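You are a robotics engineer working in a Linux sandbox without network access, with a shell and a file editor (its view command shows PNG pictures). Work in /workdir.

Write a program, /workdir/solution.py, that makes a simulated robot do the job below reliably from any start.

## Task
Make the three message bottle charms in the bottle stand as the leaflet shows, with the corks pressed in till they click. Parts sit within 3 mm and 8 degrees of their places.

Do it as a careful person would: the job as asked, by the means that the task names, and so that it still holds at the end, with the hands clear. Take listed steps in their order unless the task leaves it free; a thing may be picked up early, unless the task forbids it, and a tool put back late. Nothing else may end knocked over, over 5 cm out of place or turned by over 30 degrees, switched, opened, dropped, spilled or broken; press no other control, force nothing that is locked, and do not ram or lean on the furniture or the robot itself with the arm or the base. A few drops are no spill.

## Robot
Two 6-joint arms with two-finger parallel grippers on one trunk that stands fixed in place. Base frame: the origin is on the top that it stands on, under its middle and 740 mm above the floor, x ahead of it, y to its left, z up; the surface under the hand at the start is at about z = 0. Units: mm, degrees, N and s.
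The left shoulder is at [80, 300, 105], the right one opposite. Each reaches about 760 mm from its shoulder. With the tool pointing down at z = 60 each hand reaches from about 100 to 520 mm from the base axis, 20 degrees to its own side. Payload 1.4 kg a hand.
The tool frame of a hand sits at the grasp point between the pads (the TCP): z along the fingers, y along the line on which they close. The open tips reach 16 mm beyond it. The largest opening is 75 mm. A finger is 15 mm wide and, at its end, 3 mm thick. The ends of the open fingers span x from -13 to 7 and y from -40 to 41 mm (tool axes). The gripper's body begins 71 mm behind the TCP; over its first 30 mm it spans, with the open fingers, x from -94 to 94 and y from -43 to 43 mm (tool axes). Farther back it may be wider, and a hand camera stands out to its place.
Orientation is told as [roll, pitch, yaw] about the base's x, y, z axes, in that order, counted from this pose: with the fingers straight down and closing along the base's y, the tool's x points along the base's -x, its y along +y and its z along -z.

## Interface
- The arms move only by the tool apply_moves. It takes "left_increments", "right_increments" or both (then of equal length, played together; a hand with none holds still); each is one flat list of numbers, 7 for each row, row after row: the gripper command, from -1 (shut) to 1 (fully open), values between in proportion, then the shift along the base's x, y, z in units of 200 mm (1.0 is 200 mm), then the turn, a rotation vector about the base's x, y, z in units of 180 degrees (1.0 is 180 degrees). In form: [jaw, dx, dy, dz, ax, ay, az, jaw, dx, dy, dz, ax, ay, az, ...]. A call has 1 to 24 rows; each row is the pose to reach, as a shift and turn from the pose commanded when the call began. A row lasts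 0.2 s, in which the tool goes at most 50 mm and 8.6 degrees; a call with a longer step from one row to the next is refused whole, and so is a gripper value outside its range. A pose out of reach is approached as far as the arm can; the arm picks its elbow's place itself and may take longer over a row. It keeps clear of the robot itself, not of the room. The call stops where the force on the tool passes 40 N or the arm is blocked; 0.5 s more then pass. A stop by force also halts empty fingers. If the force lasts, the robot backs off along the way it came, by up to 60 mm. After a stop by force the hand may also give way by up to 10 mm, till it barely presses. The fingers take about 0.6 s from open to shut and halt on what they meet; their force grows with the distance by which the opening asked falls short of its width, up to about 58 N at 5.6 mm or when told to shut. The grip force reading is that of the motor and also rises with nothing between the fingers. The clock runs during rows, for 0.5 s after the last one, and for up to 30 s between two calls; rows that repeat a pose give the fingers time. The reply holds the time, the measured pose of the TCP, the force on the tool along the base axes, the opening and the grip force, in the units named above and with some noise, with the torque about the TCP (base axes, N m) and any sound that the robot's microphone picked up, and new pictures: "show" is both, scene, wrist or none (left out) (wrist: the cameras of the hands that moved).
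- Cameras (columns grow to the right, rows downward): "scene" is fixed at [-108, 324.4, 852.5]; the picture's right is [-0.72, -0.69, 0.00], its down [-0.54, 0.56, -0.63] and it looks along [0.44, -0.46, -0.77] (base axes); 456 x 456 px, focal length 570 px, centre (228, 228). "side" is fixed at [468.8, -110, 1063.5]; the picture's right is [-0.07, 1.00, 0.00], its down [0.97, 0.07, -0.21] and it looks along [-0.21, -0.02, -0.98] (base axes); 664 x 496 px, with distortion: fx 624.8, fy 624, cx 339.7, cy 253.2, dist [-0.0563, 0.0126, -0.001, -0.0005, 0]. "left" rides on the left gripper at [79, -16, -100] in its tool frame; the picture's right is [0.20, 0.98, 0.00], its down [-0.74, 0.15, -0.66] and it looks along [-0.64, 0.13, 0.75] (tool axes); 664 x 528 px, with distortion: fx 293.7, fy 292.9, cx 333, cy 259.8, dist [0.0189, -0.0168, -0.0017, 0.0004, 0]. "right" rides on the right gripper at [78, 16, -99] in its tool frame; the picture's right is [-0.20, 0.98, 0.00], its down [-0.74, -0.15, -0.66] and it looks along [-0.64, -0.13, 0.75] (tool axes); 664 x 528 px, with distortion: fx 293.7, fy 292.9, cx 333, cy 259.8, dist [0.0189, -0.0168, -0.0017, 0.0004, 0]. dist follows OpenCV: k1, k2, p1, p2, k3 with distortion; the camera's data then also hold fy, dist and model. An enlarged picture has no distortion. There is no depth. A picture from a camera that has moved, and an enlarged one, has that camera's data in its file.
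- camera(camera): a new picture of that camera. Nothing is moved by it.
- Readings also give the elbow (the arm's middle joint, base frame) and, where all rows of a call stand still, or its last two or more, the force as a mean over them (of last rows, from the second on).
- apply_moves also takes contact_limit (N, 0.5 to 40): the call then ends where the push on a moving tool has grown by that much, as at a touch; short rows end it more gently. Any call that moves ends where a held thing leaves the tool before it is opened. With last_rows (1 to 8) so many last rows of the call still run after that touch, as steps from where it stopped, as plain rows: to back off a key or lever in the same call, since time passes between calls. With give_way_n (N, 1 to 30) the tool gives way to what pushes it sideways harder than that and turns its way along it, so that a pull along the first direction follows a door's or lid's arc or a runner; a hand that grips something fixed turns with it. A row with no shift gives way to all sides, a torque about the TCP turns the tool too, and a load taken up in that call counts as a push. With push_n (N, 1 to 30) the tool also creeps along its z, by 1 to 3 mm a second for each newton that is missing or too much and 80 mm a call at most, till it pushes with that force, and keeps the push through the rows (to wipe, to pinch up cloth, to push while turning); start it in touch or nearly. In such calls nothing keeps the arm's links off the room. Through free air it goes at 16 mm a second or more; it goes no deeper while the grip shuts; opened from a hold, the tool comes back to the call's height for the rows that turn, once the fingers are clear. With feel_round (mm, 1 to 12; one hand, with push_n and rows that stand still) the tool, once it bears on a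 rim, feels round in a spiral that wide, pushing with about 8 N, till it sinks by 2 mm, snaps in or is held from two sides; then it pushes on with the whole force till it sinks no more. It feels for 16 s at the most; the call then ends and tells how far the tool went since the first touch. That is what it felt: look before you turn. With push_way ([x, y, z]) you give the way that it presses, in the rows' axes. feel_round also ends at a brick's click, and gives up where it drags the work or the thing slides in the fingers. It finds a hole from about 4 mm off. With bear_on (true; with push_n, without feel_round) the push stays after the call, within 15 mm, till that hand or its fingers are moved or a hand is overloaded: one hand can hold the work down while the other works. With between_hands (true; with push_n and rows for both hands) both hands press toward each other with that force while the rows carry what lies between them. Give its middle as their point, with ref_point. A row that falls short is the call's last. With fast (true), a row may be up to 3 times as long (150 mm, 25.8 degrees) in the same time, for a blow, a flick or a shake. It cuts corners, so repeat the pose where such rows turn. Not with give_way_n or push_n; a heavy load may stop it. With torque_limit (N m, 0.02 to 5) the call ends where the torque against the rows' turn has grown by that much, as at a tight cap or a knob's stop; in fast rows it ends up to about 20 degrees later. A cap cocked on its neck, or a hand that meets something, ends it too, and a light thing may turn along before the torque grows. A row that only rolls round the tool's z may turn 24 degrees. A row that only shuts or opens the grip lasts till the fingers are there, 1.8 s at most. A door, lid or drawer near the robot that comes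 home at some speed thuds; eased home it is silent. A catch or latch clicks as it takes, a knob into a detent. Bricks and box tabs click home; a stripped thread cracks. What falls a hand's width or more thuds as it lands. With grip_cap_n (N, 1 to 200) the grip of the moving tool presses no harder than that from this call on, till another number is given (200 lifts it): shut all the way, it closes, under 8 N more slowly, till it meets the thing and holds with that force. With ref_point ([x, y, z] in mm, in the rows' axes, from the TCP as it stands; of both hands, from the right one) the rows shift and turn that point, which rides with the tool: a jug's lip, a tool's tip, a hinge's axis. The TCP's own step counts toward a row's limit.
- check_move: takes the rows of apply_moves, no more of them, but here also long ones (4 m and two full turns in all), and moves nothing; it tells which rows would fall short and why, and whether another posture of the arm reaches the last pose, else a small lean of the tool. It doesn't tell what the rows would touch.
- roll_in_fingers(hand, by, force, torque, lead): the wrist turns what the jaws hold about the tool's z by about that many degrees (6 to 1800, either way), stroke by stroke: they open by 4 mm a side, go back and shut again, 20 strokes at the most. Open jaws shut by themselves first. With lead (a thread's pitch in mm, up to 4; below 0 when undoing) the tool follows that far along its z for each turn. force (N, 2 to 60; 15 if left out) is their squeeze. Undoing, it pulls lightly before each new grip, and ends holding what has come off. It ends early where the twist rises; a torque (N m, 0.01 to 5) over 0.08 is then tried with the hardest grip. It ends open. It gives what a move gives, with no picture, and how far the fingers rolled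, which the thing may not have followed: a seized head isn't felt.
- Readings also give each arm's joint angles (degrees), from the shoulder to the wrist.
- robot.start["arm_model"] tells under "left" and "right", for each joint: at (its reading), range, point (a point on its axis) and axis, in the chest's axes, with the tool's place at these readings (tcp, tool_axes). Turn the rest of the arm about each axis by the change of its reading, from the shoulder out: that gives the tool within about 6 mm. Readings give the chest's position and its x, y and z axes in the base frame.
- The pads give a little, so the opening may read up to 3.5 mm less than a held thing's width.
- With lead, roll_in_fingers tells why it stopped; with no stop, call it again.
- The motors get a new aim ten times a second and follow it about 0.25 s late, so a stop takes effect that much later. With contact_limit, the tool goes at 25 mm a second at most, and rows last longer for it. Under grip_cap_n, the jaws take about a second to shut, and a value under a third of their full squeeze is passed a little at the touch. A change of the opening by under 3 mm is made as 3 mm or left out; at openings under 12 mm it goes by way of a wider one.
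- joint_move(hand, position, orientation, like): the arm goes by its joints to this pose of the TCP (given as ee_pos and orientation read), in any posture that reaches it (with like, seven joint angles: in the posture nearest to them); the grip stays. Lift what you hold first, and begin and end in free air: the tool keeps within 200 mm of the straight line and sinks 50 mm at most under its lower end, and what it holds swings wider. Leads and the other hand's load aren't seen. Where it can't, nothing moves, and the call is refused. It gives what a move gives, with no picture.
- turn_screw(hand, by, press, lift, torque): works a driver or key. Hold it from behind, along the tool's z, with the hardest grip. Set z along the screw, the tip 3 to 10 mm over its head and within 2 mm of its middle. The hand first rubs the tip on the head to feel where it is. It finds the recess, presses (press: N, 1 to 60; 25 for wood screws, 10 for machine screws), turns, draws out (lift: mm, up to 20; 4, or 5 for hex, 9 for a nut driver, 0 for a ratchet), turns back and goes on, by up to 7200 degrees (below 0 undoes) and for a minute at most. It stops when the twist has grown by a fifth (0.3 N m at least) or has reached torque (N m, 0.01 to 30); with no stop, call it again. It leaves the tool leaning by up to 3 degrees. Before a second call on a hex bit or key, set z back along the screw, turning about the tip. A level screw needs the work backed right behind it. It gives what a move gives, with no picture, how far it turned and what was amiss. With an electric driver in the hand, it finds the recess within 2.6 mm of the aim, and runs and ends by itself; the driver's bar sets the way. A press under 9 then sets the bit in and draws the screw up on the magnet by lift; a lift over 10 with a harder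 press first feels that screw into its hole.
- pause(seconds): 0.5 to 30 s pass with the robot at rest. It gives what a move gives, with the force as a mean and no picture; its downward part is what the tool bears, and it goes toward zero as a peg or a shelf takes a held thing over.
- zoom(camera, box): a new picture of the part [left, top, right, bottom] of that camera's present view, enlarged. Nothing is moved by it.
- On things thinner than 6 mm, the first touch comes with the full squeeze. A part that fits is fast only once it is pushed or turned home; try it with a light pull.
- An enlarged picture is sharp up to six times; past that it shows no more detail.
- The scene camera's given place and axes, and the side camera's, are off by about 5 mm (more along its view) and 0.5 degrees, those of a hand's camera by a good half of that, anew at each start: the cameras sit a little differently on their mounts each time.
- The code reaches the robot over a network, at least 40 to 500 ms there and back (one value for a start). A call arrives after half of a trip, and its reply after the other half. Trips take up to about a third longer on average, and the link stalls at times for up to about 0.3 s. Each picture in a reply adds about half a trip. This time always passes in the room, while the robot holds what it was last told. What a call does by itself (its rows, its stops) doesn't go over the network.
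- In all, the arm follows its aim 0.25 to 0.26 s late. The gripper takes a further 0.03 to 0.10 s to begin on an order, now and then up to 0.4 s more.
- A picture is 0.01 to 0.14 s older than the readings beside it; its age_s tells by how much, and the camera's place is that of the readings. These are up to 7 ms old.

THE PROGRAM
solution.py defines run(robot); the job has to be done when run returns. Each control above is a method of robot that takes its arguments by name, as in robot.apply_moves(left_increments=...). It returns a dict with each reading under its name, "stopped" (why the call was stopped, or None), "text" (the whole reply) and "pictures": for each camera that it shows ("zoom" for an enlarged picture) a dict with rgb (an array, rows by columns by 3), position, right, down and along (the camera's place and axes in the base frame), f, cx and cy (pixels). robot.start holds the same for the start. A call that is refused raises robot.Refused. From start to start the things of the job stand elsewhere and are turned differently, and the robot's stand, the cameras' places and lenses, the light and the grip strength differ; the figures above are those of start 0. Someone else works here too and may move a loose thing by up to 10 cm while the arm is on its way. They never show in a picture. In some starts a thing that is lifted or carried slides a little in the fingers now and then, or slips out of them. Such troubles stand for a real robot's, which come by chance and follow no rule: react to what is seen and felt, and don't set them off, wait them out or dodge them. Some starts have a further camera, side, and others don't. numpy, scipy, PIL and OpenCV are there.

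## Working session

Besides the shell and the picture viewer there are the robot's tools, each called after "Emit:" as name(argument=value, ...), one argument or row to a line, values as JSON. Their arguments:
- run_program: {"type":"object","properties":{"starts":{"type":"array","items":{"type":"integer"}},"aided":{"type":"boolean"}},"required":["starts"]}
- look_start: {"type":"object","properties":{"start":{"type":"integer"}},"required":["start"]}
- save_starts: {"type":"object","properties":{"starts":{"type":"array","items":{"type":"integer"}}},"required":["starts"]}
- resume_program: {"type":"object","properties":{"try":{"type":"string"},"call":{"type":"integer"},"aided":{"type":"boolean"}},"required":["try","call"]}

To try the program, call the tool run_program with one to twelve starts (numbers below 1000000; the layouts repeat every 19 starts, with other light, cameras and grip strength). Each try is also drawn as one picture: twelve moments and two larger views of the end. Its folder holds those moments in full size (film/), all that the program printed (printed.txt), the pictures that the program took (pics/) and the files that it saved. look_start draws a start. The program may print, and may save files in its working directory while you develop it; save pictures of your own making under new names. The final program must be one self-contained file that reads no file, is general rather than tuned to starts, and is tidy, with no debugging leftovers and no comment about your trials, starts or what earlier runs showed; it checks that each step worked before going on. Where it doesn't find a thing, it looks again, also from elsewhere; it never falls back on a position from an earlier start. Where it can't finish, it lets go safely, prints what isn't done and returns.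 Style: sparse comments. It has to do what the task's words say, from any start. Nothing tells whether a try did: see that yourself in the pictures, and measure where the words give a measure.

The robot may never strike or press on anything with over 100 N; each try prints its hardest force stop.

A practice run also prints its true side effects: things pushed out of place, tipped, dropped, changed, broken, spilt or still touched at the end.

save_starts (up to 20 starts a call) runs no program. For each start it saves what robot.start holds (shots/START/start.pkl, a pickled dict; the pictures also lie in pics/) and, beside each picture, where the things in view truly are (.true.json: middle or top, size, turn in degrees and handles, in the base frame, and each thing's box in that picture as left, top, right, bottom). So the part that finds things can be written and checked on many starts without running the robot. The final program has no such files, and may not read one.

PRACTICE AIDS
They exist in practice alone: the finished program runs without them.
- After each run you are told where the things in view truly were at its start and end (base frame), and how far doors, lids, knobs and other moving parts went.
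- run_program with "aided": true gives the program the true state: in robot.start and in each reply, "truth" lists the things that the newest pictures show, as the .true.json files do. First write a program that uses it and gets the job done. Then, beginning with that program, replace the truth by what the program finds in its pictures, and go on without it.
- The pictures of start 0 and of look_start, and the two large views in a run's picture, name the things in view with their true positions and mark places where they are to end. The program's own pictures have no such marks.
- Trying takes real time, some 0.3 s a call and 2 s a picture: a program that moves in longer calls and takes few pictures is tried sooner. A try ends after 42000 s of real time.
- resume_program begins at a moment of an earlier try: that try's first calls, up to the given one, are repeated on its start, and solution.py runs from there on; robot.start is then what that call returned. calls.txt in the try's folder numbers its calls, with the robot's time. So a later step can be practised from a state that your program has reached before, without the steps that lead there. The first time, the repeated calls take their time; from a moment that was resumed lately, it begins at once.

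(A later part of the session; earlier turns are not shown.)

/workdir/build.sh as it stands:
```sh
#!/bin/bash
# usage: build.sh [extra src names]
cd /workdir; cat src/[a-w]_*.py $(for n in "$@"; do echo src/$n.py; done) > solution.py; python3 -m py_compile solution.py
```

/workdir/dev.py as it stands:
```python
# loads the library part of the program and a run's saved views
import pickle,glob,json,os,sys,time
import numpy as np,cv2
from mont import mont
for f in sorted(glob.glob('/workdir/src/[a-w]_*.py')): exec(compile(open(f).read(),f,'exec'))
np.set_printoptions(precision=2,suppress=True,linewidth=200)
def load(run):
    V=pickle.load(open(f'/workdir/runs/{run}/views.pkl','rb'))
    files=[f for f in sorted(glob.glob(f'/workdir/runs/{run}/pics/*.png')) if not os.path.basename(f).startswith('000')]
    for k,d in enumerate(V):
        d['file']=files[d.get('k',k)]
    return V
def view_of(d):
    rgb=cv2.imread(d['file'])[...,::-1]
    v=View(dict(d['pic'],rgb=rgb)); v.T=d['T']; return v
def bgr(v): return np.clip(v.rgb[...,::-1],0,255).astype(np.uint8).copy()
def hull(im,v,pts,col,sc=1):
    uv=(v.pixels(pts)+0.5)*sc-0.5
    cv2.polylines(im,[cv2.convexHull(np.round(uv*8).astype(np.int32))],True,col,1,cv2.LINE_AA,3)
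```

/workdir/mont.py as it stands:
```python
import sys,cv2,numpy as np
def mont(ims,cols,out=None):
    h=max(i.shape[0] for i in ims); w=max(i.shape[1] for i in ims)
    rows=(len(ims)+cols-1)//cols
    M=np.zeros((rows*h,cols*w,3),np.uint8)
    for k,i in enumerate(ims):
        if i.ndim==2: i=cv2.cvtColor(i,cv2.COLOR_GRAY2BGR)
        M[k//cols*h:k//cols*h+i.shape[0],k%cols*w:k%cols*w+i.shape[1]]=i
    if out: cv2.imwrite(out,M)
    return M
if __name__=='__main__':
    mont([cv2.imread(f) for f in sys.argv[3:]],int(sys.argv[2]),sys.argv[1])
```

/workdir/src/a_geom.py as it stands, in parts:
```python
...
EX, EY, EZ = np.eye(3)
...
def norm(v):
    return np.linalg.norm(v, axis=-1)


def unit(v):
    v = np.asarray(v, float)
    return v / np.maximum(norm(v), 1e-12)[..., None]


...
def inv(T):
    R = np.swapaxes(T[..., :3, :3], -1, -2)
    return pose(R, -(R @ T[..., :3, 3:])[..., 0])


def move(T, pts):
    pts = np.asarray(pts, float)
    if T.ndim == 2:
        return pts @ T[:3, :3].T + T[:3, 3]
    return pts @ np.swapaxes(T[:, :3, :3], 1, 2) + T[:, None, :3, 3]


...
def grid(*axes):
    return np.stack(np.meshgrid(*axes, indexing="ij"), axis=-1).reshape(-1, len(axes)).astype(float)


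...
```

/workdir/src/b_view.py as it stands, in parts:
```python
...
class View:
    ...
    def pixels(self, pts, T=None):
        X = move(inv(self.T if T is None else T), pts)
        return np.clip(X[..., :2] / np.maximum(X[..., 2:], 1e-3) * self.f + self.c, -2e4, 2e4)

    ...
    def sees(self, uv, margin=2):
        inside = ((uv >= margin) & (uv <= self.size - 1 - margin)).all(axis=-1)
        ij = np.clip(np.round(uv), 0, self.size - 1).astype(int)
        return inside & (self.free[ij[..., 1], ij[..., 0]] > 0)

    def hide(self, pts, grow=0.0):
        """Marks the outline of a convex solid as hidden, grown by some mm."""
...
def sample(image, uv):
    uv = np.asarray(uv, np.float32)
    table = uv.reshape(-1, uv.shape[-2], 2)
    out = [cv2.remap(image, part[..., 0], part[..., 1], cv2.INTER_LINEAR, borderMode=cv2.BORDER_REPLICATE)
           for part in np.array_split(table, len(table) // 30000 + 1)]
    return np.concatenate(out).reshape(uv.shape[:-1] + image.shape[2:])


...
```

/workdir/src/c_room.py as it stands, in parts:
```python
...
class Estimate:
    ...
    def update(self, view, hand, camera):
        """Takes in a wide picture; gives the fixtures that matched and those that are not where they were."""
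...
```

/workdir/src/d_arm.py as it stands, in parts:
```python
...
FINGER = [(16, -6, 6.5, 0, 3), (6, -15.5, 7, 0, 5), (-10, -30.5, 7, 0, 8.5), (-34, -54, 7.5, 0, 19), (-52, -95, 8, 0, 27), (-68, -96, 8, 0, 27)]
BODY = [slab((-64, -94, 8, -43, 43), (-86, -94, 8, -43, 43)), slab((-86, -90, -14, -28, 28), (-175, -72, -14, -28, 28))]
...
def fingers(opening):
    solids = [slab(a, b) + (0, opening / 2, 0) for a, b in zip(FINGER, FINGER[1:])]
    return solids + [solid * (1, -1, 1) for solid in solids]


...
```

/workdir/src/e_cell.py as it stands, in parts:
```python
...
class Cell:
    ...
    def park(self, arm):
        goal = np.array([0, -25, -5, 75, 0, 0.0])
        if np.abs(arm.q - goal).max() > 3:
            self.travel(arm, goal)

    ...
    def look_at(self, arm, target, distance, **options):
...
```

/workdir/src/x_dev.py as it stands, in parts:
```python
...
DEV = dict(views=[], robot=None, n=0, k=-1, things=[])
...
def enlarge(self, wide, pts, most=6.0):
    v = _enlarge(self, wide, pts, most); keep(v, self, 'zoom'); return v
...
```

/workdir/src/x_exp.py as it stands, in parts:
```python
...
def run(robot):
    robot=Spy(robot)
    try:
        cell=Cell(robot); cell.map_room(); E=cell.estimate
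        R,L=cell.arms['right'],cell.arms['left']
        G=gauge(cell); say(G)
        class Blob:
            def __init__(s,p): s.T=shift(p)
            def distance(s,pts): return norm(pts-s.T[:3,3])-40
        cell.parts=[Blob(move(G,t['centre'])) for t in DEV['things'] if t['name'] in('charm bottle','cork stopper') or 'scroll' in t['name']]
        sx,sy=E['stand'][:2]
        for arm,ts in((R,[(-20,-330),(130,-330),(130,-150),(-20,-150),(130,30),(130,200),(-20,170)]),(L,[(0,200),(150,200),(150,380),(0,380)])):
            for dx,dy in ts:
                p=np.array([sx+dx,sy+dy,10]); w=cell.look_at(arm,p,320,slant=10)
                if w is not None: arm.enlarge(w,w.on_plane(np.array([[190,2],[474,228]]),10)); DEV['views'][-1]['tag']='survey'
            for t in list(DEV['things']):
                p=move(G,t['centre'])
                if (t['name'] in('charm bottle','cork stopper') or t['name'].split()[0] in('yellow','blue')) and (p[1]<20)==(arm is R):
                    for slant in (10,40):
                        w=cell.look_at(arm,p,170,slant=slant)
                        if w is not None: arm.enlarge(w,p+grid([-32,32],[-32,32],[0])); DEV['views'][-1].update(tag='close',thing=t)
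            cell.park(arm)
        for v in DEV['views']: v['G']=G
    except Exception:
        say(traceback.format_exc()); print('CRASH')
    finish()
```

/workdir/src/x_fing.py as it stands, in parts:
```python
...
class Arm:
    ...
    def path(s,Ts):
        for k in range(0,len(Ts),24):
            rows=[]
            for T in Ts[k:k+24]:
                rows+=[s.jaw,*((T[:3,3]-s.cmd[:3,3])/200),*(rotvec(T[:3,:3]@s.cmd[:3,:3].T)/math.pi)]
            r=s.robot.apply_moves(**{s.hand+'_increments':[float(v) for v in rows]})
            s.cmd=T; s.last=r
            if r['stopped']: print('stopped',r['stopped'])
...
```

View /workdir/v/a.png

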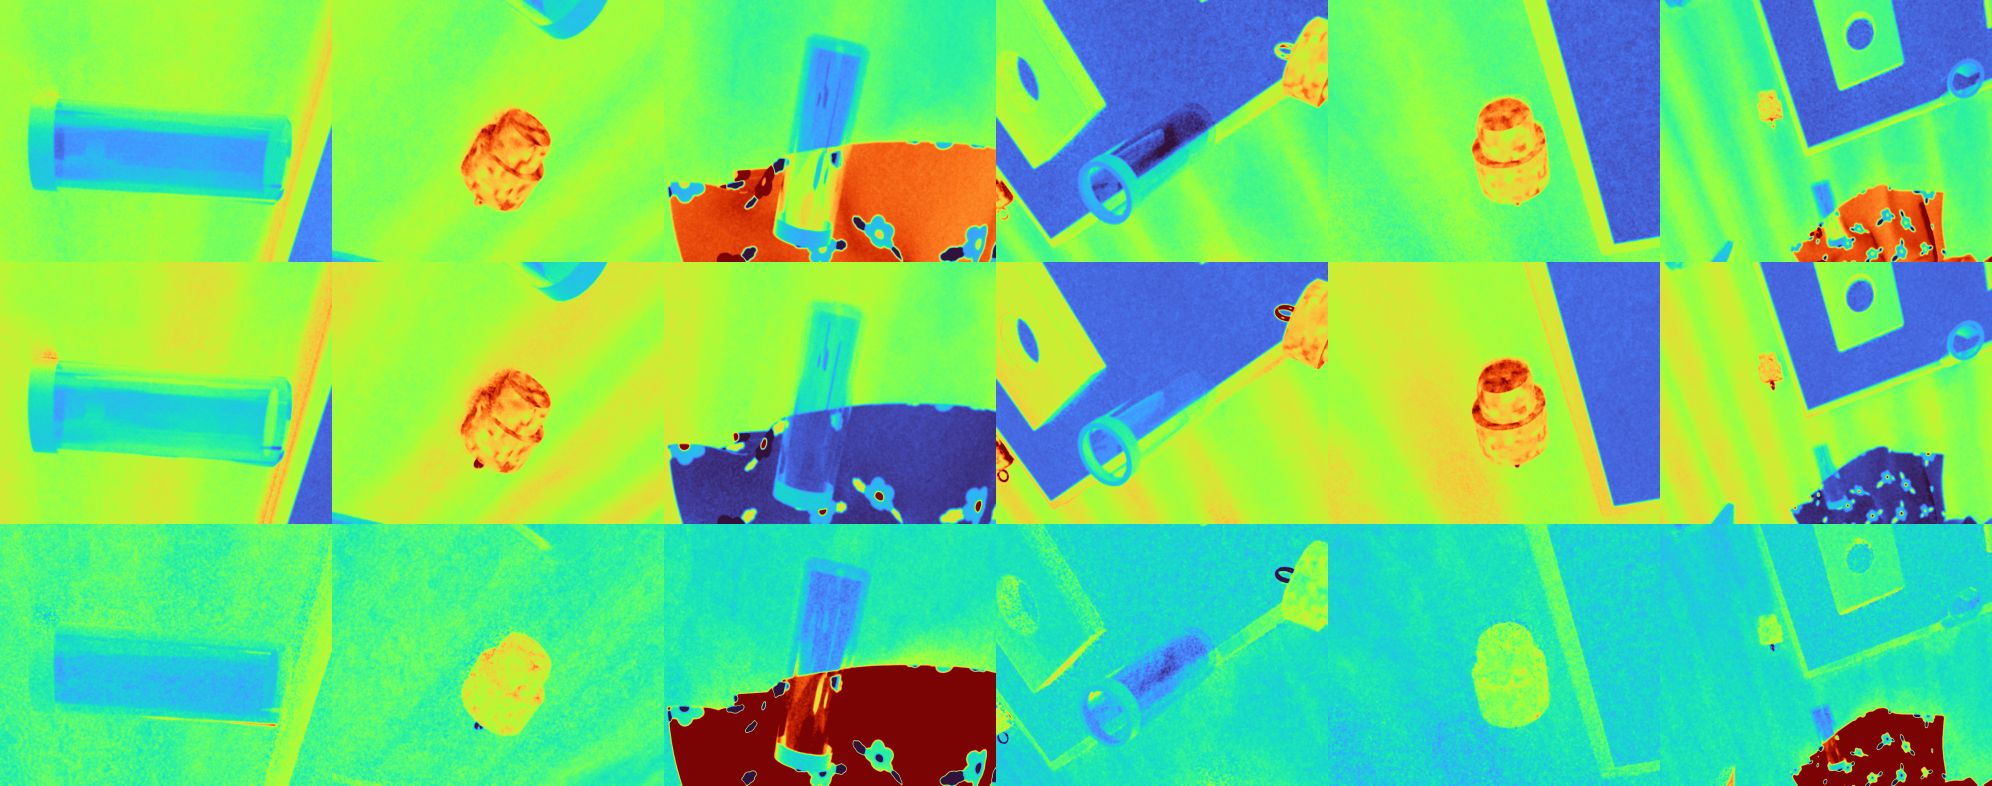

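View /workdir/v/b.png

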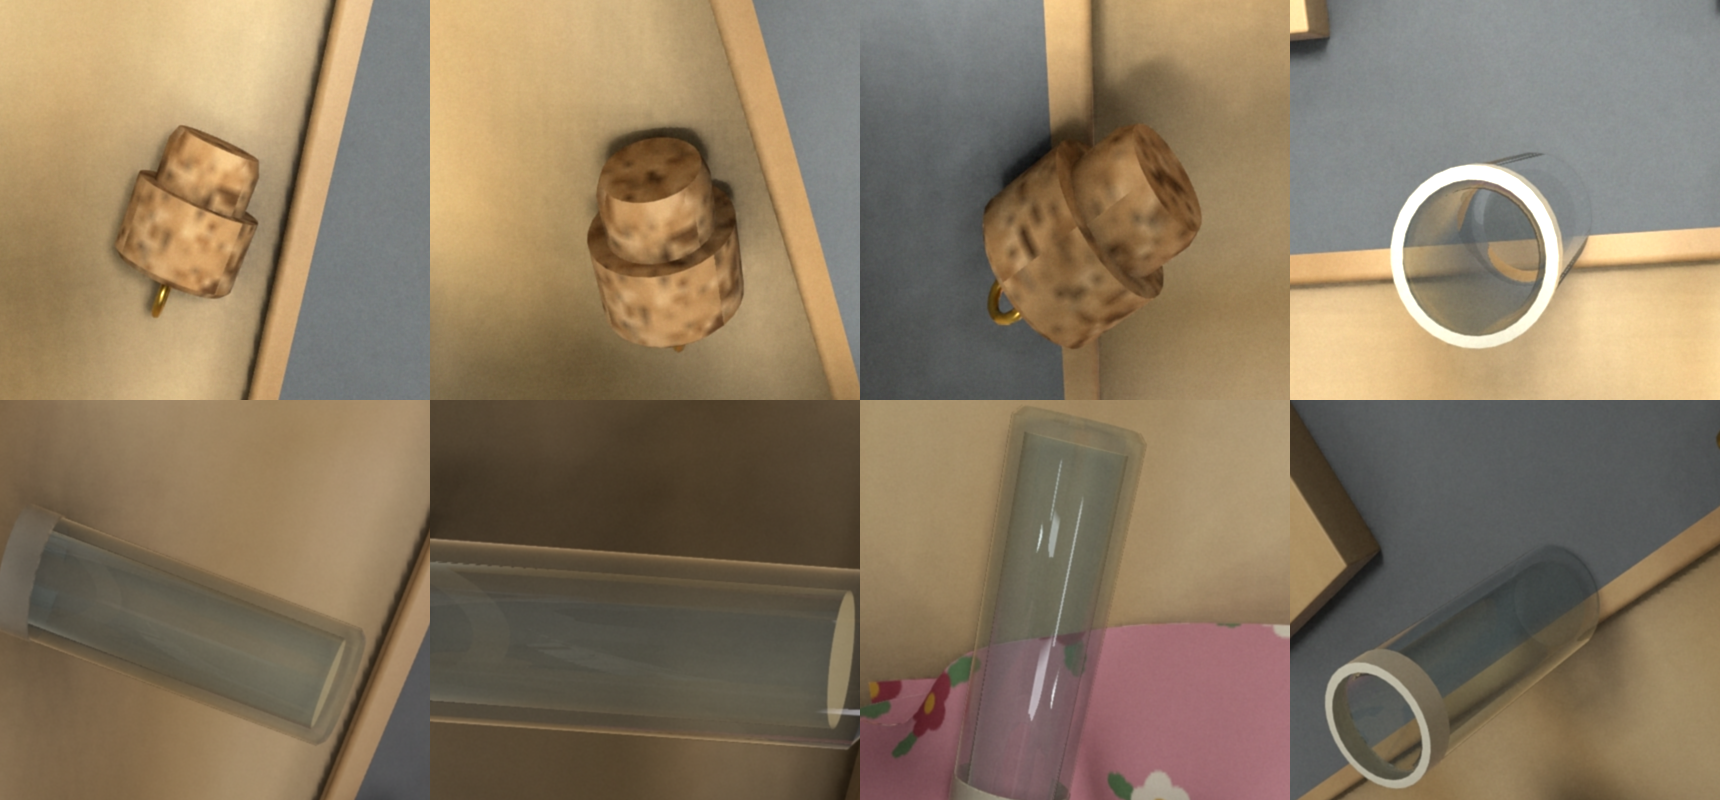

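```bash
cd /workdir
python3 - <<'E'
s=open('/workdir/src/x_exp.py').read()
a=s.index("        sx,sy=E"); b=s.index("        for v in DEV['views']")
s=s[:a]+'''        sx,sy=E['stand'][:2]
        done={}
        for arm,ts in((R,[(40,-300),(100,-120),(100,100)]),(L,[(60,200),(130,380)])):
            for dx,dy in ts:
                p=np.array([sx+dx,sy+dy,10]); w=cell.look_at(arm,p,330,slant=30)
                if w is None: continue
                DEV['views'][-1]['tag']='survey'
                for t in list(DEV['things']):
                    p=move(G,t['centre']); key=str(t['centre'])
                    if t['name'].split()[-1] in('bottle','stopper','scroll','pearl') and key not in done and w.sees(w.pixels(p[None]),25)[0] and norm(p-w.eye)<450:
                        done[key]=1; arm.enlarge(w,p+grid([-45,45],[-45,45],[0])); DEV['views'][-1].update(tag='part',thing=t)
            for t in list(DEV['things']):
                p=move(G,t['centre'])
                if (t['name'] in('charm bottle','cork stopper') or (t['name'].split()[0]=='blue' and t['tilt']>20)) and (p[1]<-30)==(arm is R):
                    for slant in (15,40):
                        w=cell.look_at(arm,p,180,slant=slant,unlike=[arm.q])
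                        if w is not None: arm.enlarge(w,p+grid([-32,32],[-32,32],[0])); DEV['views'][-1].update(tag='close',thing=t)
            cell.park(arm)
'''+s[b:]
open('/workdir/src/x_exp.py','w').write(s)
E
./build.sh x_dev x_exp
```

```text
(no output)
```

Emit:
run_program(
  starts=[29,33,37,34,30,26],
  aided=true,
)

```text
start 29: the program ran to its end; ended at 145 s after 81 calls; force stops 0; side effects: none; picture: runs/009_start29/film.png
truly, at the start (base frame, mm): charm bottle middle [454.0, -75.0, 22.0], turned 78.0 degrees; pink glass pearl middle [399.0, -593.0, 15.0], turned 53.0 degrees; blue paper scroll middle [316.0, -445.0, 23.0], turned -24.0 degrees; charm bottle middle [471.0, -46.0, 10.0], turned 79.0 degrees; yellow glass pearl middle [316.0, -485.0, 15.0], turned 151.0 degrees; green paper scroll middle [447.0, -674.0, 15.0], turned 30.0 degrees; charm bottle middle [321.0, 33.0, 37.0], turned 167.0 degrees; teal glass pearl middle [268.0, -447.0, 15.0], turned -84.0 degrees; red paper scroll middle [309.0, -569.0, 23.0], turned 143.0 degrees; cork stopper middle [465.0, -197.0, 10.0], turned 137.0 degrees; cork stopper middle [419.0, -13.0, 18.0], turned -53.0 degrees; cork stopper middle [263.0, -139.0, 18.0], turned 26.0 degrees; black glass pearl middle [257.0, -527.0, 18.0], turned -90.0 degrees; floral fabric middle [337.0, 230.0, 24.0], its own corners [[270.0, 320.0, 5.0], [211.0, 224.0, 0.0], [350.0, 141.0, 26.0], [460.0, 143.0, 1.0]], 23% lying open; scroll board middle [307.0, -552.0, 9.0], turned -90.0 degrees; purple paper scroll middle [367.0, -577.0, 23.0], turned -90.0 degrees
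truly, at the end (base frame, mm): charm bottle middle [454.0, -75.0, 22.0], turned 78.0 degrees; pink glass pearl middle [399.0, -593.0, 15.0], turned 53.0 degrees; blue paper scroll middle [316.0, -445.0, 23.0], turned -24.0 degrees; charm bottle middle [471.0, -46.0, 10.0], turned 79.0 degrees; yellow glass pearl middle [316.0, -485.0, 15.0], turned 151.0 degrees; green paper scroll middle [447.0, -674.0, 15.0], turned 30.0 degrees; charm bottle middle [321.0, 33.0, 37.0], turned 167.0 degrees; teal glass pearl middle [268.0, -447.0, 15.0], turned -84.0 degrees; red paper scroll middle [309.0, -569.0, 23.0], turned 143.0 degrees; cork stopper middle [465.0, -197.0, 10.0], turned 137.0 degrees; cork stopper middle [419.0, -13.0, 18.0], turned -53.0 degrees; cork stopper middle [263.0, -139.0, 18.0], turned 26.0 degrees; bottle stand middle [267.0, -297.0, 11.0], turned -90.0 degrees; floral fabric middle [337.0, 230.0, 23.0], its own corners [[270.0, 320.0, 5.0], [211.0, 224.0, 0.0], [345.0, 143.0, 26.0], [464.0, 149.0, 3.0]], 23% lying open; bottle charm leaflet middle [574.0, -283.0, 133.0], turned -89.0 degrees; scroll board middle [307.0, -552.0, 9.0], turned -90.0 degrees

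start 33: the program ran to its end; ended at 157 s after 85 calls; force stops 0; side effects: none; picture: runs/009_start33/film.png
truly, at the start (base frame, mm): charm bottle middle [417.0, -26.0, 10.0], turned -88.0 degrees; pink glass pearl middle [192.0, -452.0, 15.0], turned 63.0 degrees; blue paper scroll middle [289.0, -589.0, 23.0], turned -18.0 degrees; charm bottle middle [374.0, -101.0, 37.0], turned 17.0 degrees; yellow glass pearl middle [347.0, -644.0, 15.0], turned -59.0 degrees; green paper scroll middle [351.0, -513.0, 23.0], turned 6.0 degrees; charm bottle middle [349.0, 136.0, 10.0], turned 169.0 degrees; teal glass pearl middle [257.0, -485.0, 15.0], turned 93.0 degrees; red paper scroll middle [379.0, -535.0, 23.0], turned -84.0 degrees; cork stopper middle [340.0, -233.0, 10.0], turned -78.0 degrees; cork stopper middle [459.0, 58.0, 10.0], turned 10.0 degrees; cork stopper middle [238.0, -203.0, 10.0], turned -91.0 degrees; black glass pearl middle [207.0, -527.0, 18.0], turned -90.0 degrees; scroll board middle [257.0, -552.0, 9.0], turned -90.0 degrees; floral fabric middle [287.0, 230.0, 23.0], its own corners [[220.0, 320.0, 5.0], [161.0, 224.0, 0.0], [297.0, 142.0, 24.0], [409.0, 142.0, 2.0]], 22% lying open; purple paper scroll middle [317.0, -577.0, 23.0], turned -90.0 degrees
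truly, at the end (base frame, mm): charm bottle middle [417.0, -26.0, 10.0], turned -88.0 degrees; pink glass pearl middle [192.0, -452.0, 15.0], turned 63.0 degrees; blue paper scroll middle [289.0, -589.0, 23.0], turned -18.0 degrees; charm bottle middle [374.0, -101.0, 37.0], turned 17.0 degrees; yellow glass pearl middle [347.0, -644.0, 15.0], turned -59.0 degrees; green paper scroll middle [351.0, -513.0, 23.0], turned 6.0 degrees; charm bottle middle [349.0, 136.0, 10.0], turned 169.0 degrees; teal glass pearl middle [257.0, -485.0, 15.0], turned 93.0 degrees; red paper scroll middle [379.0, -535.0, 23.0], turned -84.0 degrees; cork stopper middle [340.0, -233.0, 10.0], turned -78.0 degrees; cork stopper middle [459.0, 58.0, 10.0], turned 10.0 degrees; cork stopper middle [238.0, -203.0, 10.0], turned -91.0 degrees; floral fabric middle [287.0, 231.0, 22.0], its own corners [[220.0, 320.0, 5.0], [161.0, 224.0, 0.0], [296.0, 143.0, 22.0], [409.0, 140.0, 2.0]], 23% lying open; bottle stand middle [217.0, -297.0, 11.0], turned -90.0 degrees; bottle charm leaflet middle [526.0, -302.0, 133.0], turned -91.0 degrees; scroll board middle [257.0, -552.0, 9.0], turned -90.0 degrees

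start 37: the program ran to its end; ended at 162 s after 85 calls; force stops 0; side effects: none; picture: runs/009_start37/film.png
truly, at the start (base frame, mm): charm bottle middle [335.0, -146.0, 10.0], turned 178.0 degrees; pink glass pearl middle [202.0, -394.0, 15.0], turned 117.0 degrees; blue paper scroll middle [393.0, -374.0, 15.0], turned 6.0 degrees; charm bottle middle [382.0, 102.0, 10.0], turned -100.0 degrees; yellow glass pearl middle [255.0, -569.0, 15.0], turned 38.0 degrees; green paper scroll middle [375.0, -635.0, 15.0], turned -71.0 degrees; charm bottle middle [274.0, -93.0, 37.0], turned 88.0 degrees; teal glass pearl middle [238.0, -637.0, 7.0], turned -66.0 degrees; red paper scroll middle [319.0, -636.0, 15.0], turned 142.0 degrees; cork stopper middle [235.0, -18.0, 18.0], turned 19.0 degrees; cork stopper middle [205.0, -96.0, 18.0], turned 90.0 degrees; cork stopper middle [359.0, 55.0, 11.0], turned 4.0 degrees; bottle charm leaflet middle [523.0, -307.0, 133.0], turned -92.0 degrees; floral fabric middle [287.0, 280.0, 24.0], its own corners [[220.0, 370.0, 5.0], [161.0, 274.0, 0.0], [300.0, 191.0, 26.0], [410.0, 193.0, 1.0]], 23% lying open; bottle stand middle [217.0, -247.0, 11.0], turned -90.0 degrees; purple paper scroll middle [317.0, -527.0, 23.0], turned -90.0 degrees
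truly, at the end (base frame, mm): charm bottle middle [335.0, -146.0, 10.0], turned 178.0 degrees; pink glass pearl middle [202.0, -394.0, 15.0], turned 117.0 degrees; blue paper scroll middle [393.0, -374.0, 15.0], turned 6.0 degrees; charm bottle middle [382.0, 102.0, 10.0], turned -100.0 degrees; yellow glass pearl middle [255.0, -569.0, 15.0], turned 38.0 degrees; green paper scroll middle [375.0, -635.0, 15.0], turned -71.0 degrees; charm bottle middle [274.0, -93.0, 37.0], turned 88.0 degrees; teal glass pearl middle [238.0, -637.0, 7.0], turned -66.0 degrees; red paper scroll middle [319.0, -636.0, 15.0], turned 142.0 degrees; cork stopper middle [235.0, -18.0, 18.0], turned 19.0 degrees; cork stopper middle [205.0, -96.0, 18.0], turned 90.0 degrees; cork stopper middle [359.0, 55.0, 11.0], turned 4.0 degrees; floral fabric middle [287.0, 280.0, 24.0], its own corners [[220.0, 370.0, 5.0], [161.0, 274.0, 0.0], [300.0, 191.0, 26.0], [410.0, 193.0, 1.0]], 23% lying open; bottle stand middle [217.0, -247.0, 11.0], turned -90.0 degrees; bottle charm leaflet middle [523.0, -307.0, 133.0], turned -92.0 degrees; black glass pearl middle [207.0, -477.0, 18.0], turned -90.0 degrees

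start 34: the program ran to its end; ended at 148 s after 91 calls; force stops 0; side effects: none; picture: runs/009_start34/film.png
truly, at the start (base frame, mm): charm bottle middle [329.0, 154.0, 37.0], turned 102.0 degrees; pink glass pearl middle [398.0, -587.0, 7.0], turned 11.0 degrees; blue paper scroll middle [394.0, -313.0, 6.0], turned 0.0 degrees; charm bottle middle [339.0, 20.0, 37.0], turned 148.0 degrees; yellow glass pearl middle [372.0, -505.0, 15.0], turned 161.0 degrees; green paper scroll middle [370.0, -379.0, 23.0], turned 45.0 degrees; charm bottle middle [518.0, 112.0, 10.0], turned 90.0 degrees; teal glass pearl middle [454.0, -404.0, 15.0], turned -55.0 degrees; red paper scroll middle [329.0, -344.0, 23.0], turned -27.0 degrees; cork stopper middle [483.0, 138.0, 10.0], turned 112.0 degrees; cork stopper middle [496.0, 45.0, 10.0], turned 26.0 degrees; cork stopper middle [345.0, 85.0, 18.0], turned -120.0 degrees; floral fabric middle [387.0, 330.0, 24.0], its own corners [[320.0, 420.0, 5.0], [261.0, 324.0, 0.0], [400.0, 241.0, 26.0], [510.0, 243.0, 1.0]], 23% lying open; bottle stand middle [317.0, -197.0, 11.0], turned -90.0 degrees; black glass pearl middle [307.0, -427.0, 18.0], turned -90.0 degrees; scroll board middle [357.0, -452.0, 9.0], turned -90.0 degrees
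truly, at the end (base frame, mm): charm bottle middle [329.0, 154.0, 37.0], turned 102.0 degrees; pink glass pearl middle [398.0, -587.0, 7.0], turned 11.0 degrees; blue paper scroll middle [394.0, -313.0, 6.0], turned 0.0 degrees; charm bottle middle [339.0, 20.0, 37.0], turned 148.0 degrees; yellow glass pearl middle [372.0, -505.0, 15.0], turned 161.0 degrees; green paper scroll middle [370.0, -379.0, 23.0], turned 45.0 degrees; charm bottle middle [518.0, 112.0, 10.0], turned 90.0 degrees; teal glass pearl middle [454.0, -404.0, 15.0], turned -55.0 degrees; red paper scroll middle [329.0, -344.0, 23.0], turned -27.0 degrees; cork stopper middle [483.0, 138.0, 10.0], turned 112.0 degrees; cork stopper middle [496.0, 45.0, 10.0], turned 26.0 degrees; cork stopper middle [345.0, 85.0, 18.0], turned -120.0 degrees; floral fabric middle [387.0, 330.0, 24.0], its own corners [[320.0, 420.0, 5.0], [261.0, 324.0, 0.0], [400.0, 241.0, 26.0], [510.0, 243.0, 1.0]], 23% lying open; bottle stand middle [317.0, -197.0, 11.0], turned -90.0 degrees; black glass pearl middle [307.0, -427.0, 18.0], turned -90.0 degrees; scroll board middle [357.0, -452.0, 9.0], turned -90.0 degrees

start 30: the program ran to its end; ended at 162 s after 87 calls; force stops 0; side effects: none; picture: runs/009_start30/film.png
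truly, at the start (base frame, mm): charm bottle middle [296.0, -5.0, 37.0], turned 36.0 degrees; pink glass pearl middle [444.0, -646.0, 7.0], turned 110.0 degrees; blue paper scroll middle [410.0, -665.0, 23.0], turned -50.0 degrees; charm bottle middle [306.0, 77.0, 37.0], turned 47.0 degrees; yellow glass pearl middle [305.0, -559.0, 15.0], turned 144.0 degrees; green paper scroll middle [450.0, -518.0, 15.0], turned 24.0 degrees; charm bottle middle [383.0, 91.0, 29.0], turned 73.0 degrees; teal glass pearl middle [338.0, -583.0, 15.0], turned -23.0 degrees; red paper scroll middle [383.0, -434.0, 23.0], turned -78.0 degrees; cork stopper middle [368.0, -151.0, 18.0], turned -15.0 degrees; cork stopper middle [458.0, -146.0, 11.0], turned -27.0 degrees; cork stopper middle [255.0, -143.0, 18.0], turned 89.0 degrees; floral fabric middle [337.0, 230.0, 24.0], its own corners [[270.0, 320.0, 5.0], [211.0, 224.0, 0.0], [350.0, 141.0, 26.0], [460.0, 143.0, 1.0]], 23% lying open; black glass pearl middle [257.0, -527.0, 18.0], turned -90.0 degrees; scroll board middle [307.0, -552.0, 9.0], turned -90.0 degrees; purple paper scroll middle [367.0, -577.0, 23.0], turned -90.0 degrees
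truly, at the end (base frame, mm): charm bottle middle [296.0, -5.0, 37.0], turned 36.0 degrees; pink glass pearl middle [444.0, -646.0, 7.0], turned 110.0 degrees; blue paper scroll middle [410.0, -665.0, 23.0], turned -50.0 degrees; charm bottle middle [306.0, 77.0, 37.0], turned 47.0 degrees; green paper scroll middle [450.0, -518.0, 15.0], turned 24.0 degrees; charm bottle middle [383.0, 91.0, 29.0], turned 73.0 degrees; teal glass pearl middle [338.0, -583.0, 15.0], turned -23.0 degrees; red paper scroll middle [383.0, -434.0, 23.0], turned -78.0 degrees; cork stopper middle [368.0, -151.0, 18.0], turned -15.0 degrees; cork stopper middle [458.0, -146.0, 11.0], turned -27.0 degrees; cork stopper middle [255.0, -143.0, 18.0], turned 89.0 degrees; bottle stand middle [267.0, -297.0, 11.0], turned -90.0 degrees; floral fabric middle [337.0, 230.0, 24.0], its own corners [[270.0, 320.0, 5.0], [211.0, 224.0, 0.0], [350.0, 141.0, 26.0], [460.0, 143.0, 1.0]], 23% lying open; bottle charm leaflet middle [580.0, -315.0, 133.0], turned -89.0 degrees; bottle board middle [307.0, -42.0, 10.0], turned -90.0 degrees; scroll board middle [307.0, -552.0, 9.0], turned -90.0 degrees

start 26: the program ran to its end; ended at 183 s after 87 calls; force stops 0; side effects: none; picture: runs/009_start26/film.png
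truly, at the start (base frame, mm): charm bottle middle [382.0, 68.0, 37.0], turned 52.0 degrees; pink glass pearl middle [448.0, -476.0, 15.0], turned 162.0 degrees; blue paper scroll middle [447.0, -569.0, 23.0], turned 73.0 degrees; charm bottle middle [348.0, 167.0, 37.0], turned 72.0 degrees; yellow glass pearl middle [355.0, -550.0, 15.0], turned -16.0 degrees; green paper scroll middle [351.0, -379.0, 23.0], turned 158.0 degrees; charm bottle middle [405.0, 175.0, 37.0], turned 161.0 degrees; teal glass pearl middle [450.0, -422.0, 15.0], turned 24.0 degrees; red paper scroll middle [302.0, -540.0, 23.0], turned 156.0 degrees; cork stopper middle [472.0, -11.0, 18.0], turned -131.0 degrees; cork stopper middle [468.0, 203.0, 14.0], turned 66.0 degrees; cork stopper middle [482.0, 84.0, 18.0], turned -129.0 degrees; floral fabric middle [387.0, 330.0, 24.0], its own corners [[320.0, 420.0, 5.0], [261.0, 324.0, 0.0], [400.0, 241.0, 26.0], [510.0, 243.0, 1.0]], 23% lying open; black glass pearl middle [313.0, -425.0, 18.0], turned -93.0 degrees; scroll board middle [361.0, -453.0, 9.0], turned -93.0 degrees; purple paper scroll middle [419.0, -481.0, 23.0], turned -93.0 degrees
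truly, at the end (base frame, mm): charm bottle middle [382.0, 68.0, 37.0], turned 52.0 degrees; pink glass pearl middle [448.0, -476.0, 15.0], turned 162.0 degrees; blue paper scroll middle [447.0, -569.0, 23.0], turned 73.0 degrees; charm bottle middle [348.0, 167.0, 37.0], turned 72.0 degrees; yellow glass pearl middle [355.0, -550.0, 15.0], turned -16.0 degrees; green paper scroll middle [351.0, -379.0, 23.0], turned 158.0 degrees; charm bottle middle [405.0, 175.0, 37.0], turned 161.0 degrees; teal glass pearl middle [450.0, -422.0, 15.0], turned 24.0 degrees; red paper scroll middle [302.0, -540.0, 23.0], turned 156.0 degrees; cork stopper middle [472.0, -11.0, 18.0], turned -131.0 degrees; cork stopper middle [468.0, 203.0, 14.0], turned 66.0 degrees; cork stopper middle [482.0, 84.0, 18.0], turned -129.0 degrees; floral fabric middle [387.0, 330.0, 23.0], its own corners [[321.0, 420.0, 5.0], [260.0, 324.0, 0.0], [402.0, 240.0, 25.0], [513.0, 247.0, 3.0]], 23% lying open; bottle stand middle [317.0, -197.0, 11.0], turned -90.0 degrees; black glass pearl middle [313.0, -425.0, 18.0], turned -93.0 degrees; scroll board middle [361.0, -453.0, 9.0], turned -93.0 degrees
```

```bash
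cd /workdir; ls runs; for r in runs/009*; do tail -n 2 $r/log.txt; done
```

```text
002_start1
003_start0
004_start1
005_start1
005_start8
006_start1
007_start0
007_start9
008_start13
009_start26
009_start29
009_start30
009_start33
009_start34
009_start37
[82] look left [ -13.   43.  -30.   80.   13. -104.] ['bottle board'] inno [0.69 0.15]
[85] look left [-23.  27. -10.  48.  -2. -35.] ['bottle board'] inno [0.8  0.05]
[76] look left [-18.  28.  10.  39.  34. -94.] ['bottle board'] inno [2.06 0.14]
[79] look left [-23.  38. -18.  51.  33. -19.] ['bottle board'] inno [1.09 0.1 ]
[82] look left [-38.  37. -29.  82.   5.  51.] ['bottle board'] inno [1.01 0.17]
[85] look left [-19.   9.  15.  41.  18. -19.] ['bottle board'] inno [0.85 0.15]
[80] look left [-11.  52. -37.  81.  26. -71.] [] inno [0.57 0.1 ]
[83] look left [-30.  33. -19.  54.   3.  -2.] [] inno [0.53 0.04]
[86] look left [-43.  36. -24.  85.   5.  65.] ['bottle board'] inno [1.03 0.15]
[89] look left [-57. -13.  47.  23. -15.  77.] ['bottle board', 'stand'] inno [0.52 0.2 ]
[80] look left [-49.  37. -23.  74. -10.  21.] ['bottle board', 'stand'] inno [0.73 0.21]
[83] look left [-46.  35. -21.  76. -23. -51.] ['bottle board'] inno [1.44 0.12]
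```

```bash
cd /workdir
cat > t12.py <<'E'
from dev import *
runs=[os.path.basename(r) for r in sorted(glob.glob('runs/00[89]*'))]
def ch(c): L=np.log(np.asarray(c)+4); return np.stack([L[...,0]-L[...,1],L[...,1]-L[...,2]],-1)
for run in runs:
    V=load(run)
    for hand in ('right','left'):
        felt=[];wood=[];parts={}
        for d in V:
            if d['hand']!=hand: continue
            v=view_of(d)
            if d['tag'] in('wide','survey'):
                for s in fingers(d['opening'])+BODY: v.hide(move(v.T@inv(d['lens']),s),1)
                f=[];w=[]
                for n,P in d['places'].items():
                    if n=='stand': pts=move(P,grid(np.arange(-100,100,10),[-90,-70,-50,50,70,90],[0])); out=w
                    else: pts=move(P,grid(np.arange(-100,100,10),[-110,-90,0,10,110],[8])); out=f
                    uv=v.pixels(pts); out+=list(sample(v.rgb,uv)[v.sees(uv)])
                if len(f)>30: felt.append(np.r_[np.median(ch(f),0),np.median(np.array(f)[:,1])])
                if len(w)>30: wood.append(np.r_[np.median(ch(w),0),np.median(np.array(w)[:,1])])
            if d['tag']=='part':
                t=d['thing']; p=move(d['G'],t['centre']); 
                if 'scroll' in t['name'] and t['tilt']<20: p=p+unit((v.eye-p)*(1,1,0))*6+(3*EZ if 'purple' in t['name'] else 0)
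                uv=v.pixels(p[None])+grid(np.arange(-6,7),np.arange(-6,7))*.7
                c=sample(v.rgb,uv); parts.setdefault(t['name'].split()[0],[]).append(np.r_[np.median(ch(c),0),np.median(c[:,1])])
        print(run,hand,'felt',np.mean(felt,0),np.std(felt,0)[:2].round(3),'wood',np.mean(wood,0) if wood else '',np.std(wood,0)[:2].round(3) if wood else '')
        if hand=='right': print('    ',' '.join(f"{k} {(np.mean(x,0)-np.r_[np.mean(felt,0)[:2],0]).round(2)}" for k,x in sorted(parts.items()) if k not in('charm',)))
E
python3 t12.py
```

```text
008_start13 right felt [ 0.   -0.01 93.13] [0. 0.] wood [  0.17   0.28 155.49] [0.01 0.01]
     
008_start13 left felt [ -0.03  -0.   123.44] [0. 0.] wood [  0.15   0.32 178.36] [0.   0.01]
009_start26 right felt [ 0.04  0.05 93.73] [0. 0.] wood [  0.21   0.35 149.77] [0.01 0.02]
     black [ 0.03  0.01 71.74] blue [-0.36 -0.51 34.32] cork [  0.28   0.42 124.02] green [-0.51  0.54 57.51] pink [ 0.48 -0.12 93.56] purple [ 0.43 -0.63 21.6 ] red [ 1.1   0.1  23.73] teal [-0.83  0.01 90.52] yellow [  0.2    0.95 116.83]
009_start26 left felt [ -0.01   0.02 107.91] [0. 0.] wood [  0.17   0.36 170.83] [0.   0.01]
009_start29 right felt [ -0.08  -0.03 106.67] [0. 0.] wood [  0.1    0.29 151.92] [0.01 0.03]
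     black [  0.02   0.01 104.15] blue [-0.33 -0.46 34.75] cork [  0.3    0.42 119.58] green [-0.49  0.6  71.96] pink [  0.46  -0.11 104.62] purple [ 0.4  -0.6  27.71] red [ 1.06  0.07 31.6 ] teal [ -0.5    0.01 136.09] yellow [  0.19   0.92 145.68]
009_start29 left felt [ -0.05  -0.02 137.09] [0. 0.] wood [  0.14   0.33 141.66] [0.   0.01]
009_start30 right felt [ -0.04  -0.01 110.71] [0. 0.] wood [  0.13   0.3  158.09] [0.01 0.02]
     black [ 0.02  0.01 76.38] blue [-0.4  -0.52 41.57] cork [  0.29   0.41 114.98] green [-0.53  0.58 52.  ] pink [ 0.44 -0.11 99.69] purple [ 0.41 -0.6  29.31] red [ 1.15  0.17 23.58] teal [ -0.44   0.01 109.71] yellow [  0.17   0.72 178.91]
009_start30 left felt [ -0.02  -0.01 127.52] [0. 0.] wood [  0.17   0.34 142.34] [0.   0.01]
009_start33 right felt [  0.02  -0.01 110.89] [0. 0.] wood [  0.19   0.3  151.15] [0.01 0.03]
     black [  0.02   0.   102.56] blue [-0.39 -0.52 49.  ] cork [ 0.35  0.47 99.41] green [-0.48  0.58 66.07] purple [ 0.4  -0.6  34.57] red [ 1.11  0.12 19.18] teal [ -0.33   0.01 154.59] yellow [  0.18   0.97 157.47]
009_start33 left felt [  0.01   0.01 105.65] [0. 0.] wood [  0.19   0.36 115.03] [0.   0.01]
009_start34 right felt [ -0.06  -0.02 115.49] [0. 0.] wood [  0.11   0.27 182.64] [0.01 0.02]
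     black [ 0.02  0.02 70.41] blue [-0.38 -0.53 98.17] cork [  0.28   0.41 128.93] green [-0.56  0.55 50.5 ] pink [  0.46  -0.11 116.19] purple [ 0.39 -0.6  32.07] red [ 1.06  0.13 20.16] teal [ -0.87   0.01 116.68] yellow [  0.17   0.59 135.98]
009_start34 left felt [ -0.06  -0.03 112.53] [0. 0.] wood [  0.11   0.28 175.1 ] [0.01 0.01]
009_start37 right felt [-0.02  0.03 94.8 ] [0. 0.] wood [  0.16   0.35 132.43] [0.01 0.02]
     black [ 0.03  0.01 74.53] blue [-0.34 -0.46 38.95] cork [ 0.31  0.45 87.67] green [-0.54  0.62 44.56] purple [ 0.38 -0.6  27.38] red [ 1.04  0.14 21.43] teal [-0.83  0.01 97.18] yellow [  0.18   0.98 151.12]
009_start37 left felt [  0.07   0.09 138.72] [0.01 0.  ] wood [  0.24   0.42 165.97] [0.01 0.02]
```

```bash
cd /workdir && cat > t11.py <<'E'
from dev import *
ims=[]
for run in ('009_start29','009_start30','009_start37','009_start26'):
    V=load(run)
    ims+=[cv2.resize(bgr(view_of(d)),None,fx=.6,fy=.6,interpolation=cv2.INTER_AREA) for d in V if d['tag']=='survey'][:5]
    while len(ims)%5: ims.append(ims[-1]*0)
mont(ims,5,'v/a.png')
E
python3 t11.py
```

```text
(no output)
```

View /workdir/v/a.png

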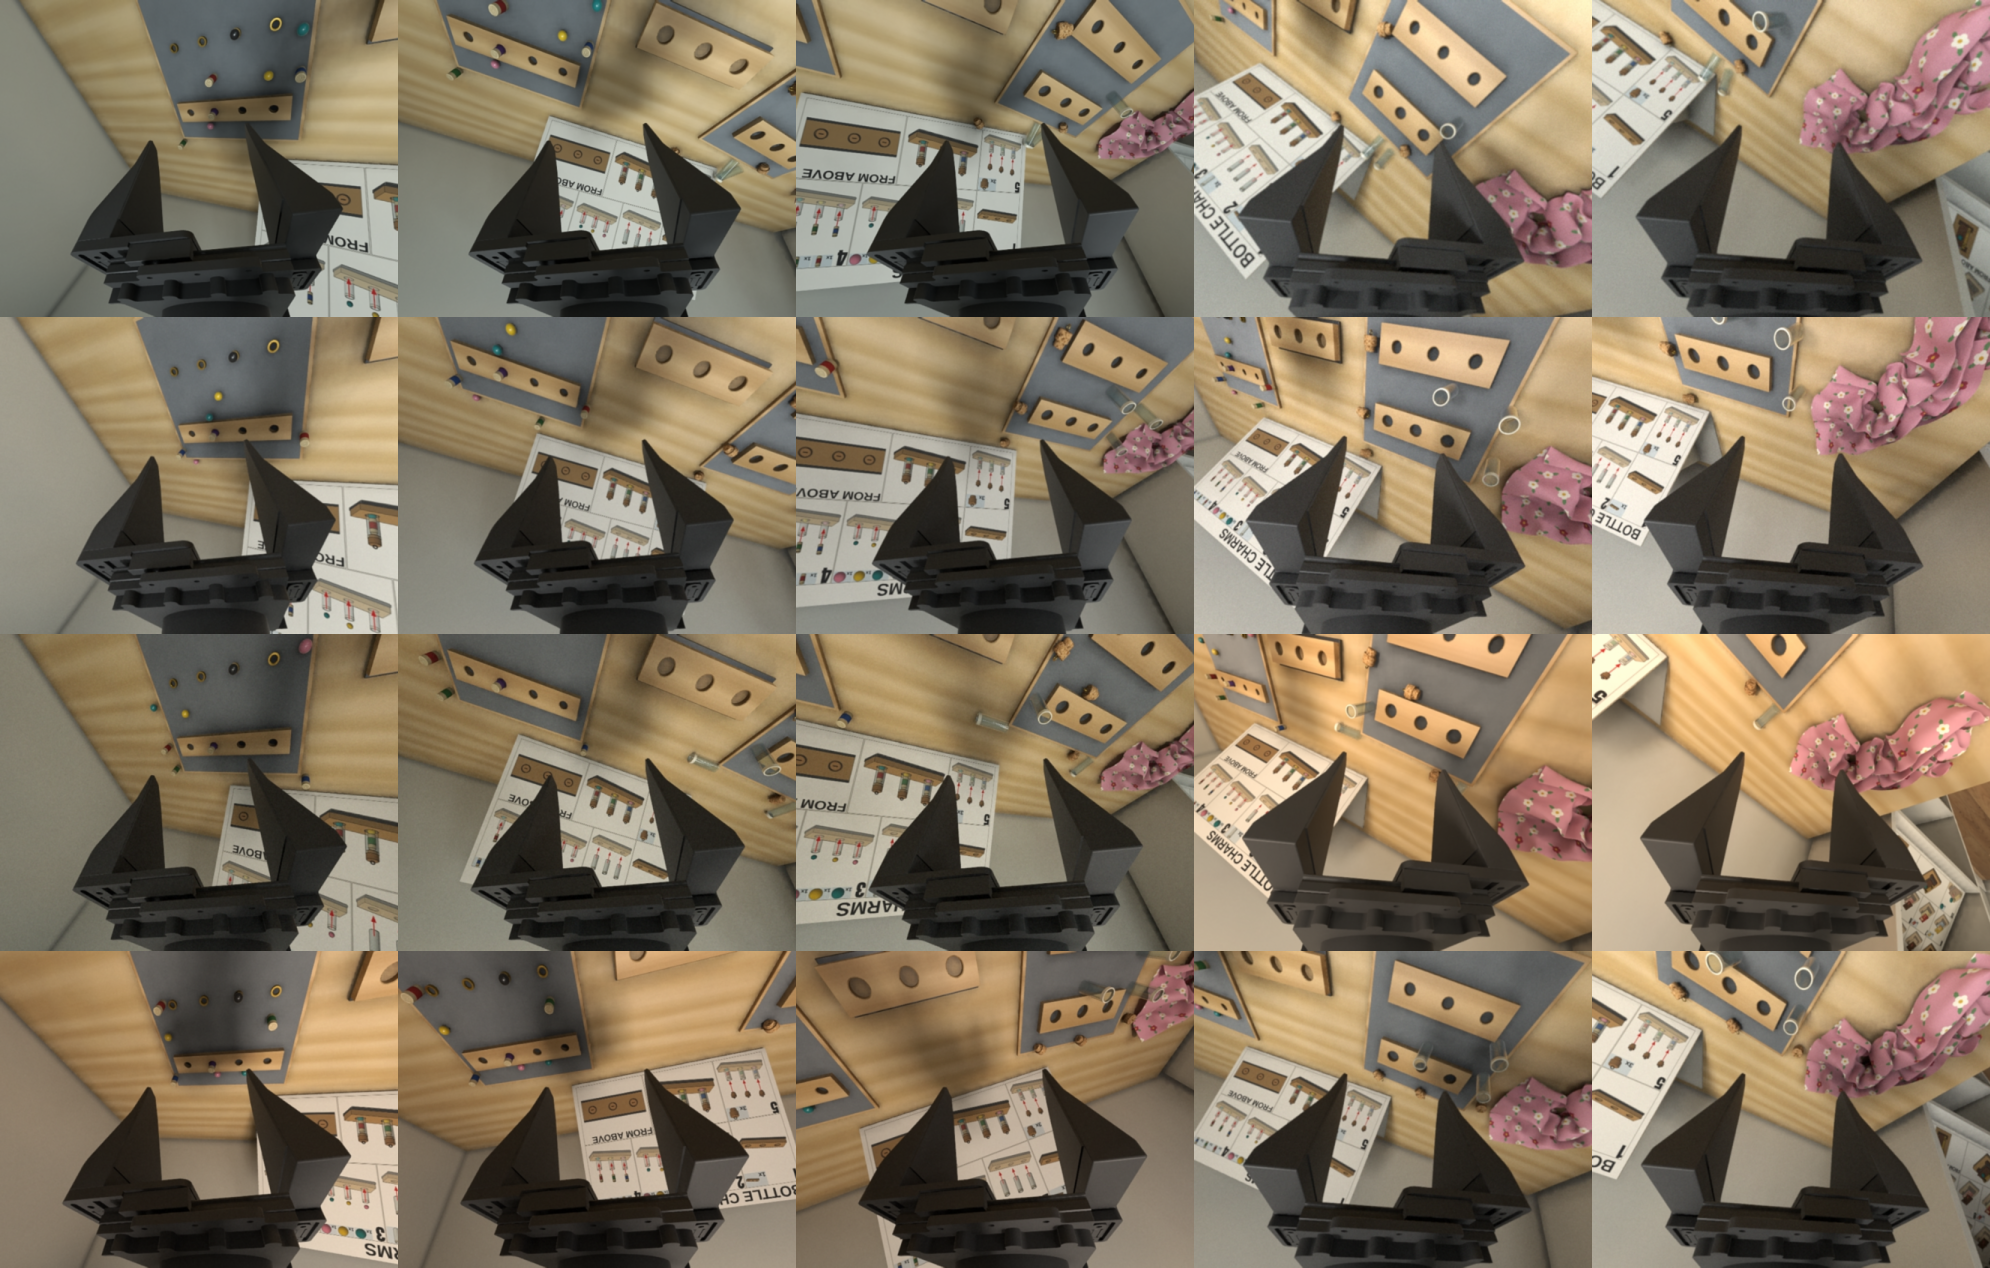

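```bash
cd /workdir && cat > t12.py <<'E'
from dev import *
# shape of parts: rectified close-ups, with grid
def tint(V,hand):
    out=[]
    for d in V:
        if d['hand']==hand and d['tag']=='wide':
            v=view_of(d)
            for s in fingers(d['opening'])+BODY: v.hide(move(v.T@inv(d['lens']),s),1)
            for n,P in d['places'].items():
                if n!='stand':
                    uv=v.pixels(move(P,grid(np.arange(-100,100,10),[-110,-90,0,10,110],[8]))); c=sample(v.rgb,uv)[v.sees(uv)]
                    out+=list(c[:,1:2]/c)
    return np.median(out,0)
if __name__=='__main__':
  ims=[];ims2=[]
  for run in ('009_start29','009_start30','009_start37','009_start26'):
    V=load(run); g={h:tint(V,h) for h in('left','right')}
    C=[d for d in V if d['tag']=='close']
    for d in C[:12]:
        v=view_of(d); L=np.log(cv2.GaussianBlur(v.rgb,(0,0),1.0)*g[d['hand']]+4); h=L[...,0]-L[...,1]-0.547*(L[...,1]-L[...,2])
        ims.append(cv2.resize(bgr(v)[:,70:-70],None,fx=.35,fy=.35,interpolation=cv2.INTER_AREA))
        ims2.append(cv2.resize(cv2.applyColorMap(np.clip((h+.15)/.3*255,0,255).astype(np.uint8),cv2.COLORMAP_TURBO)[:,70:-70],None,fx=.35,fy=.35,interpolation=cv2.INTER_AREA))
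  mont(ims,11,'v/a.png');mont(ims2,11,'v/b.png')
E
python3 t12.py
```

```text
(no output)
```

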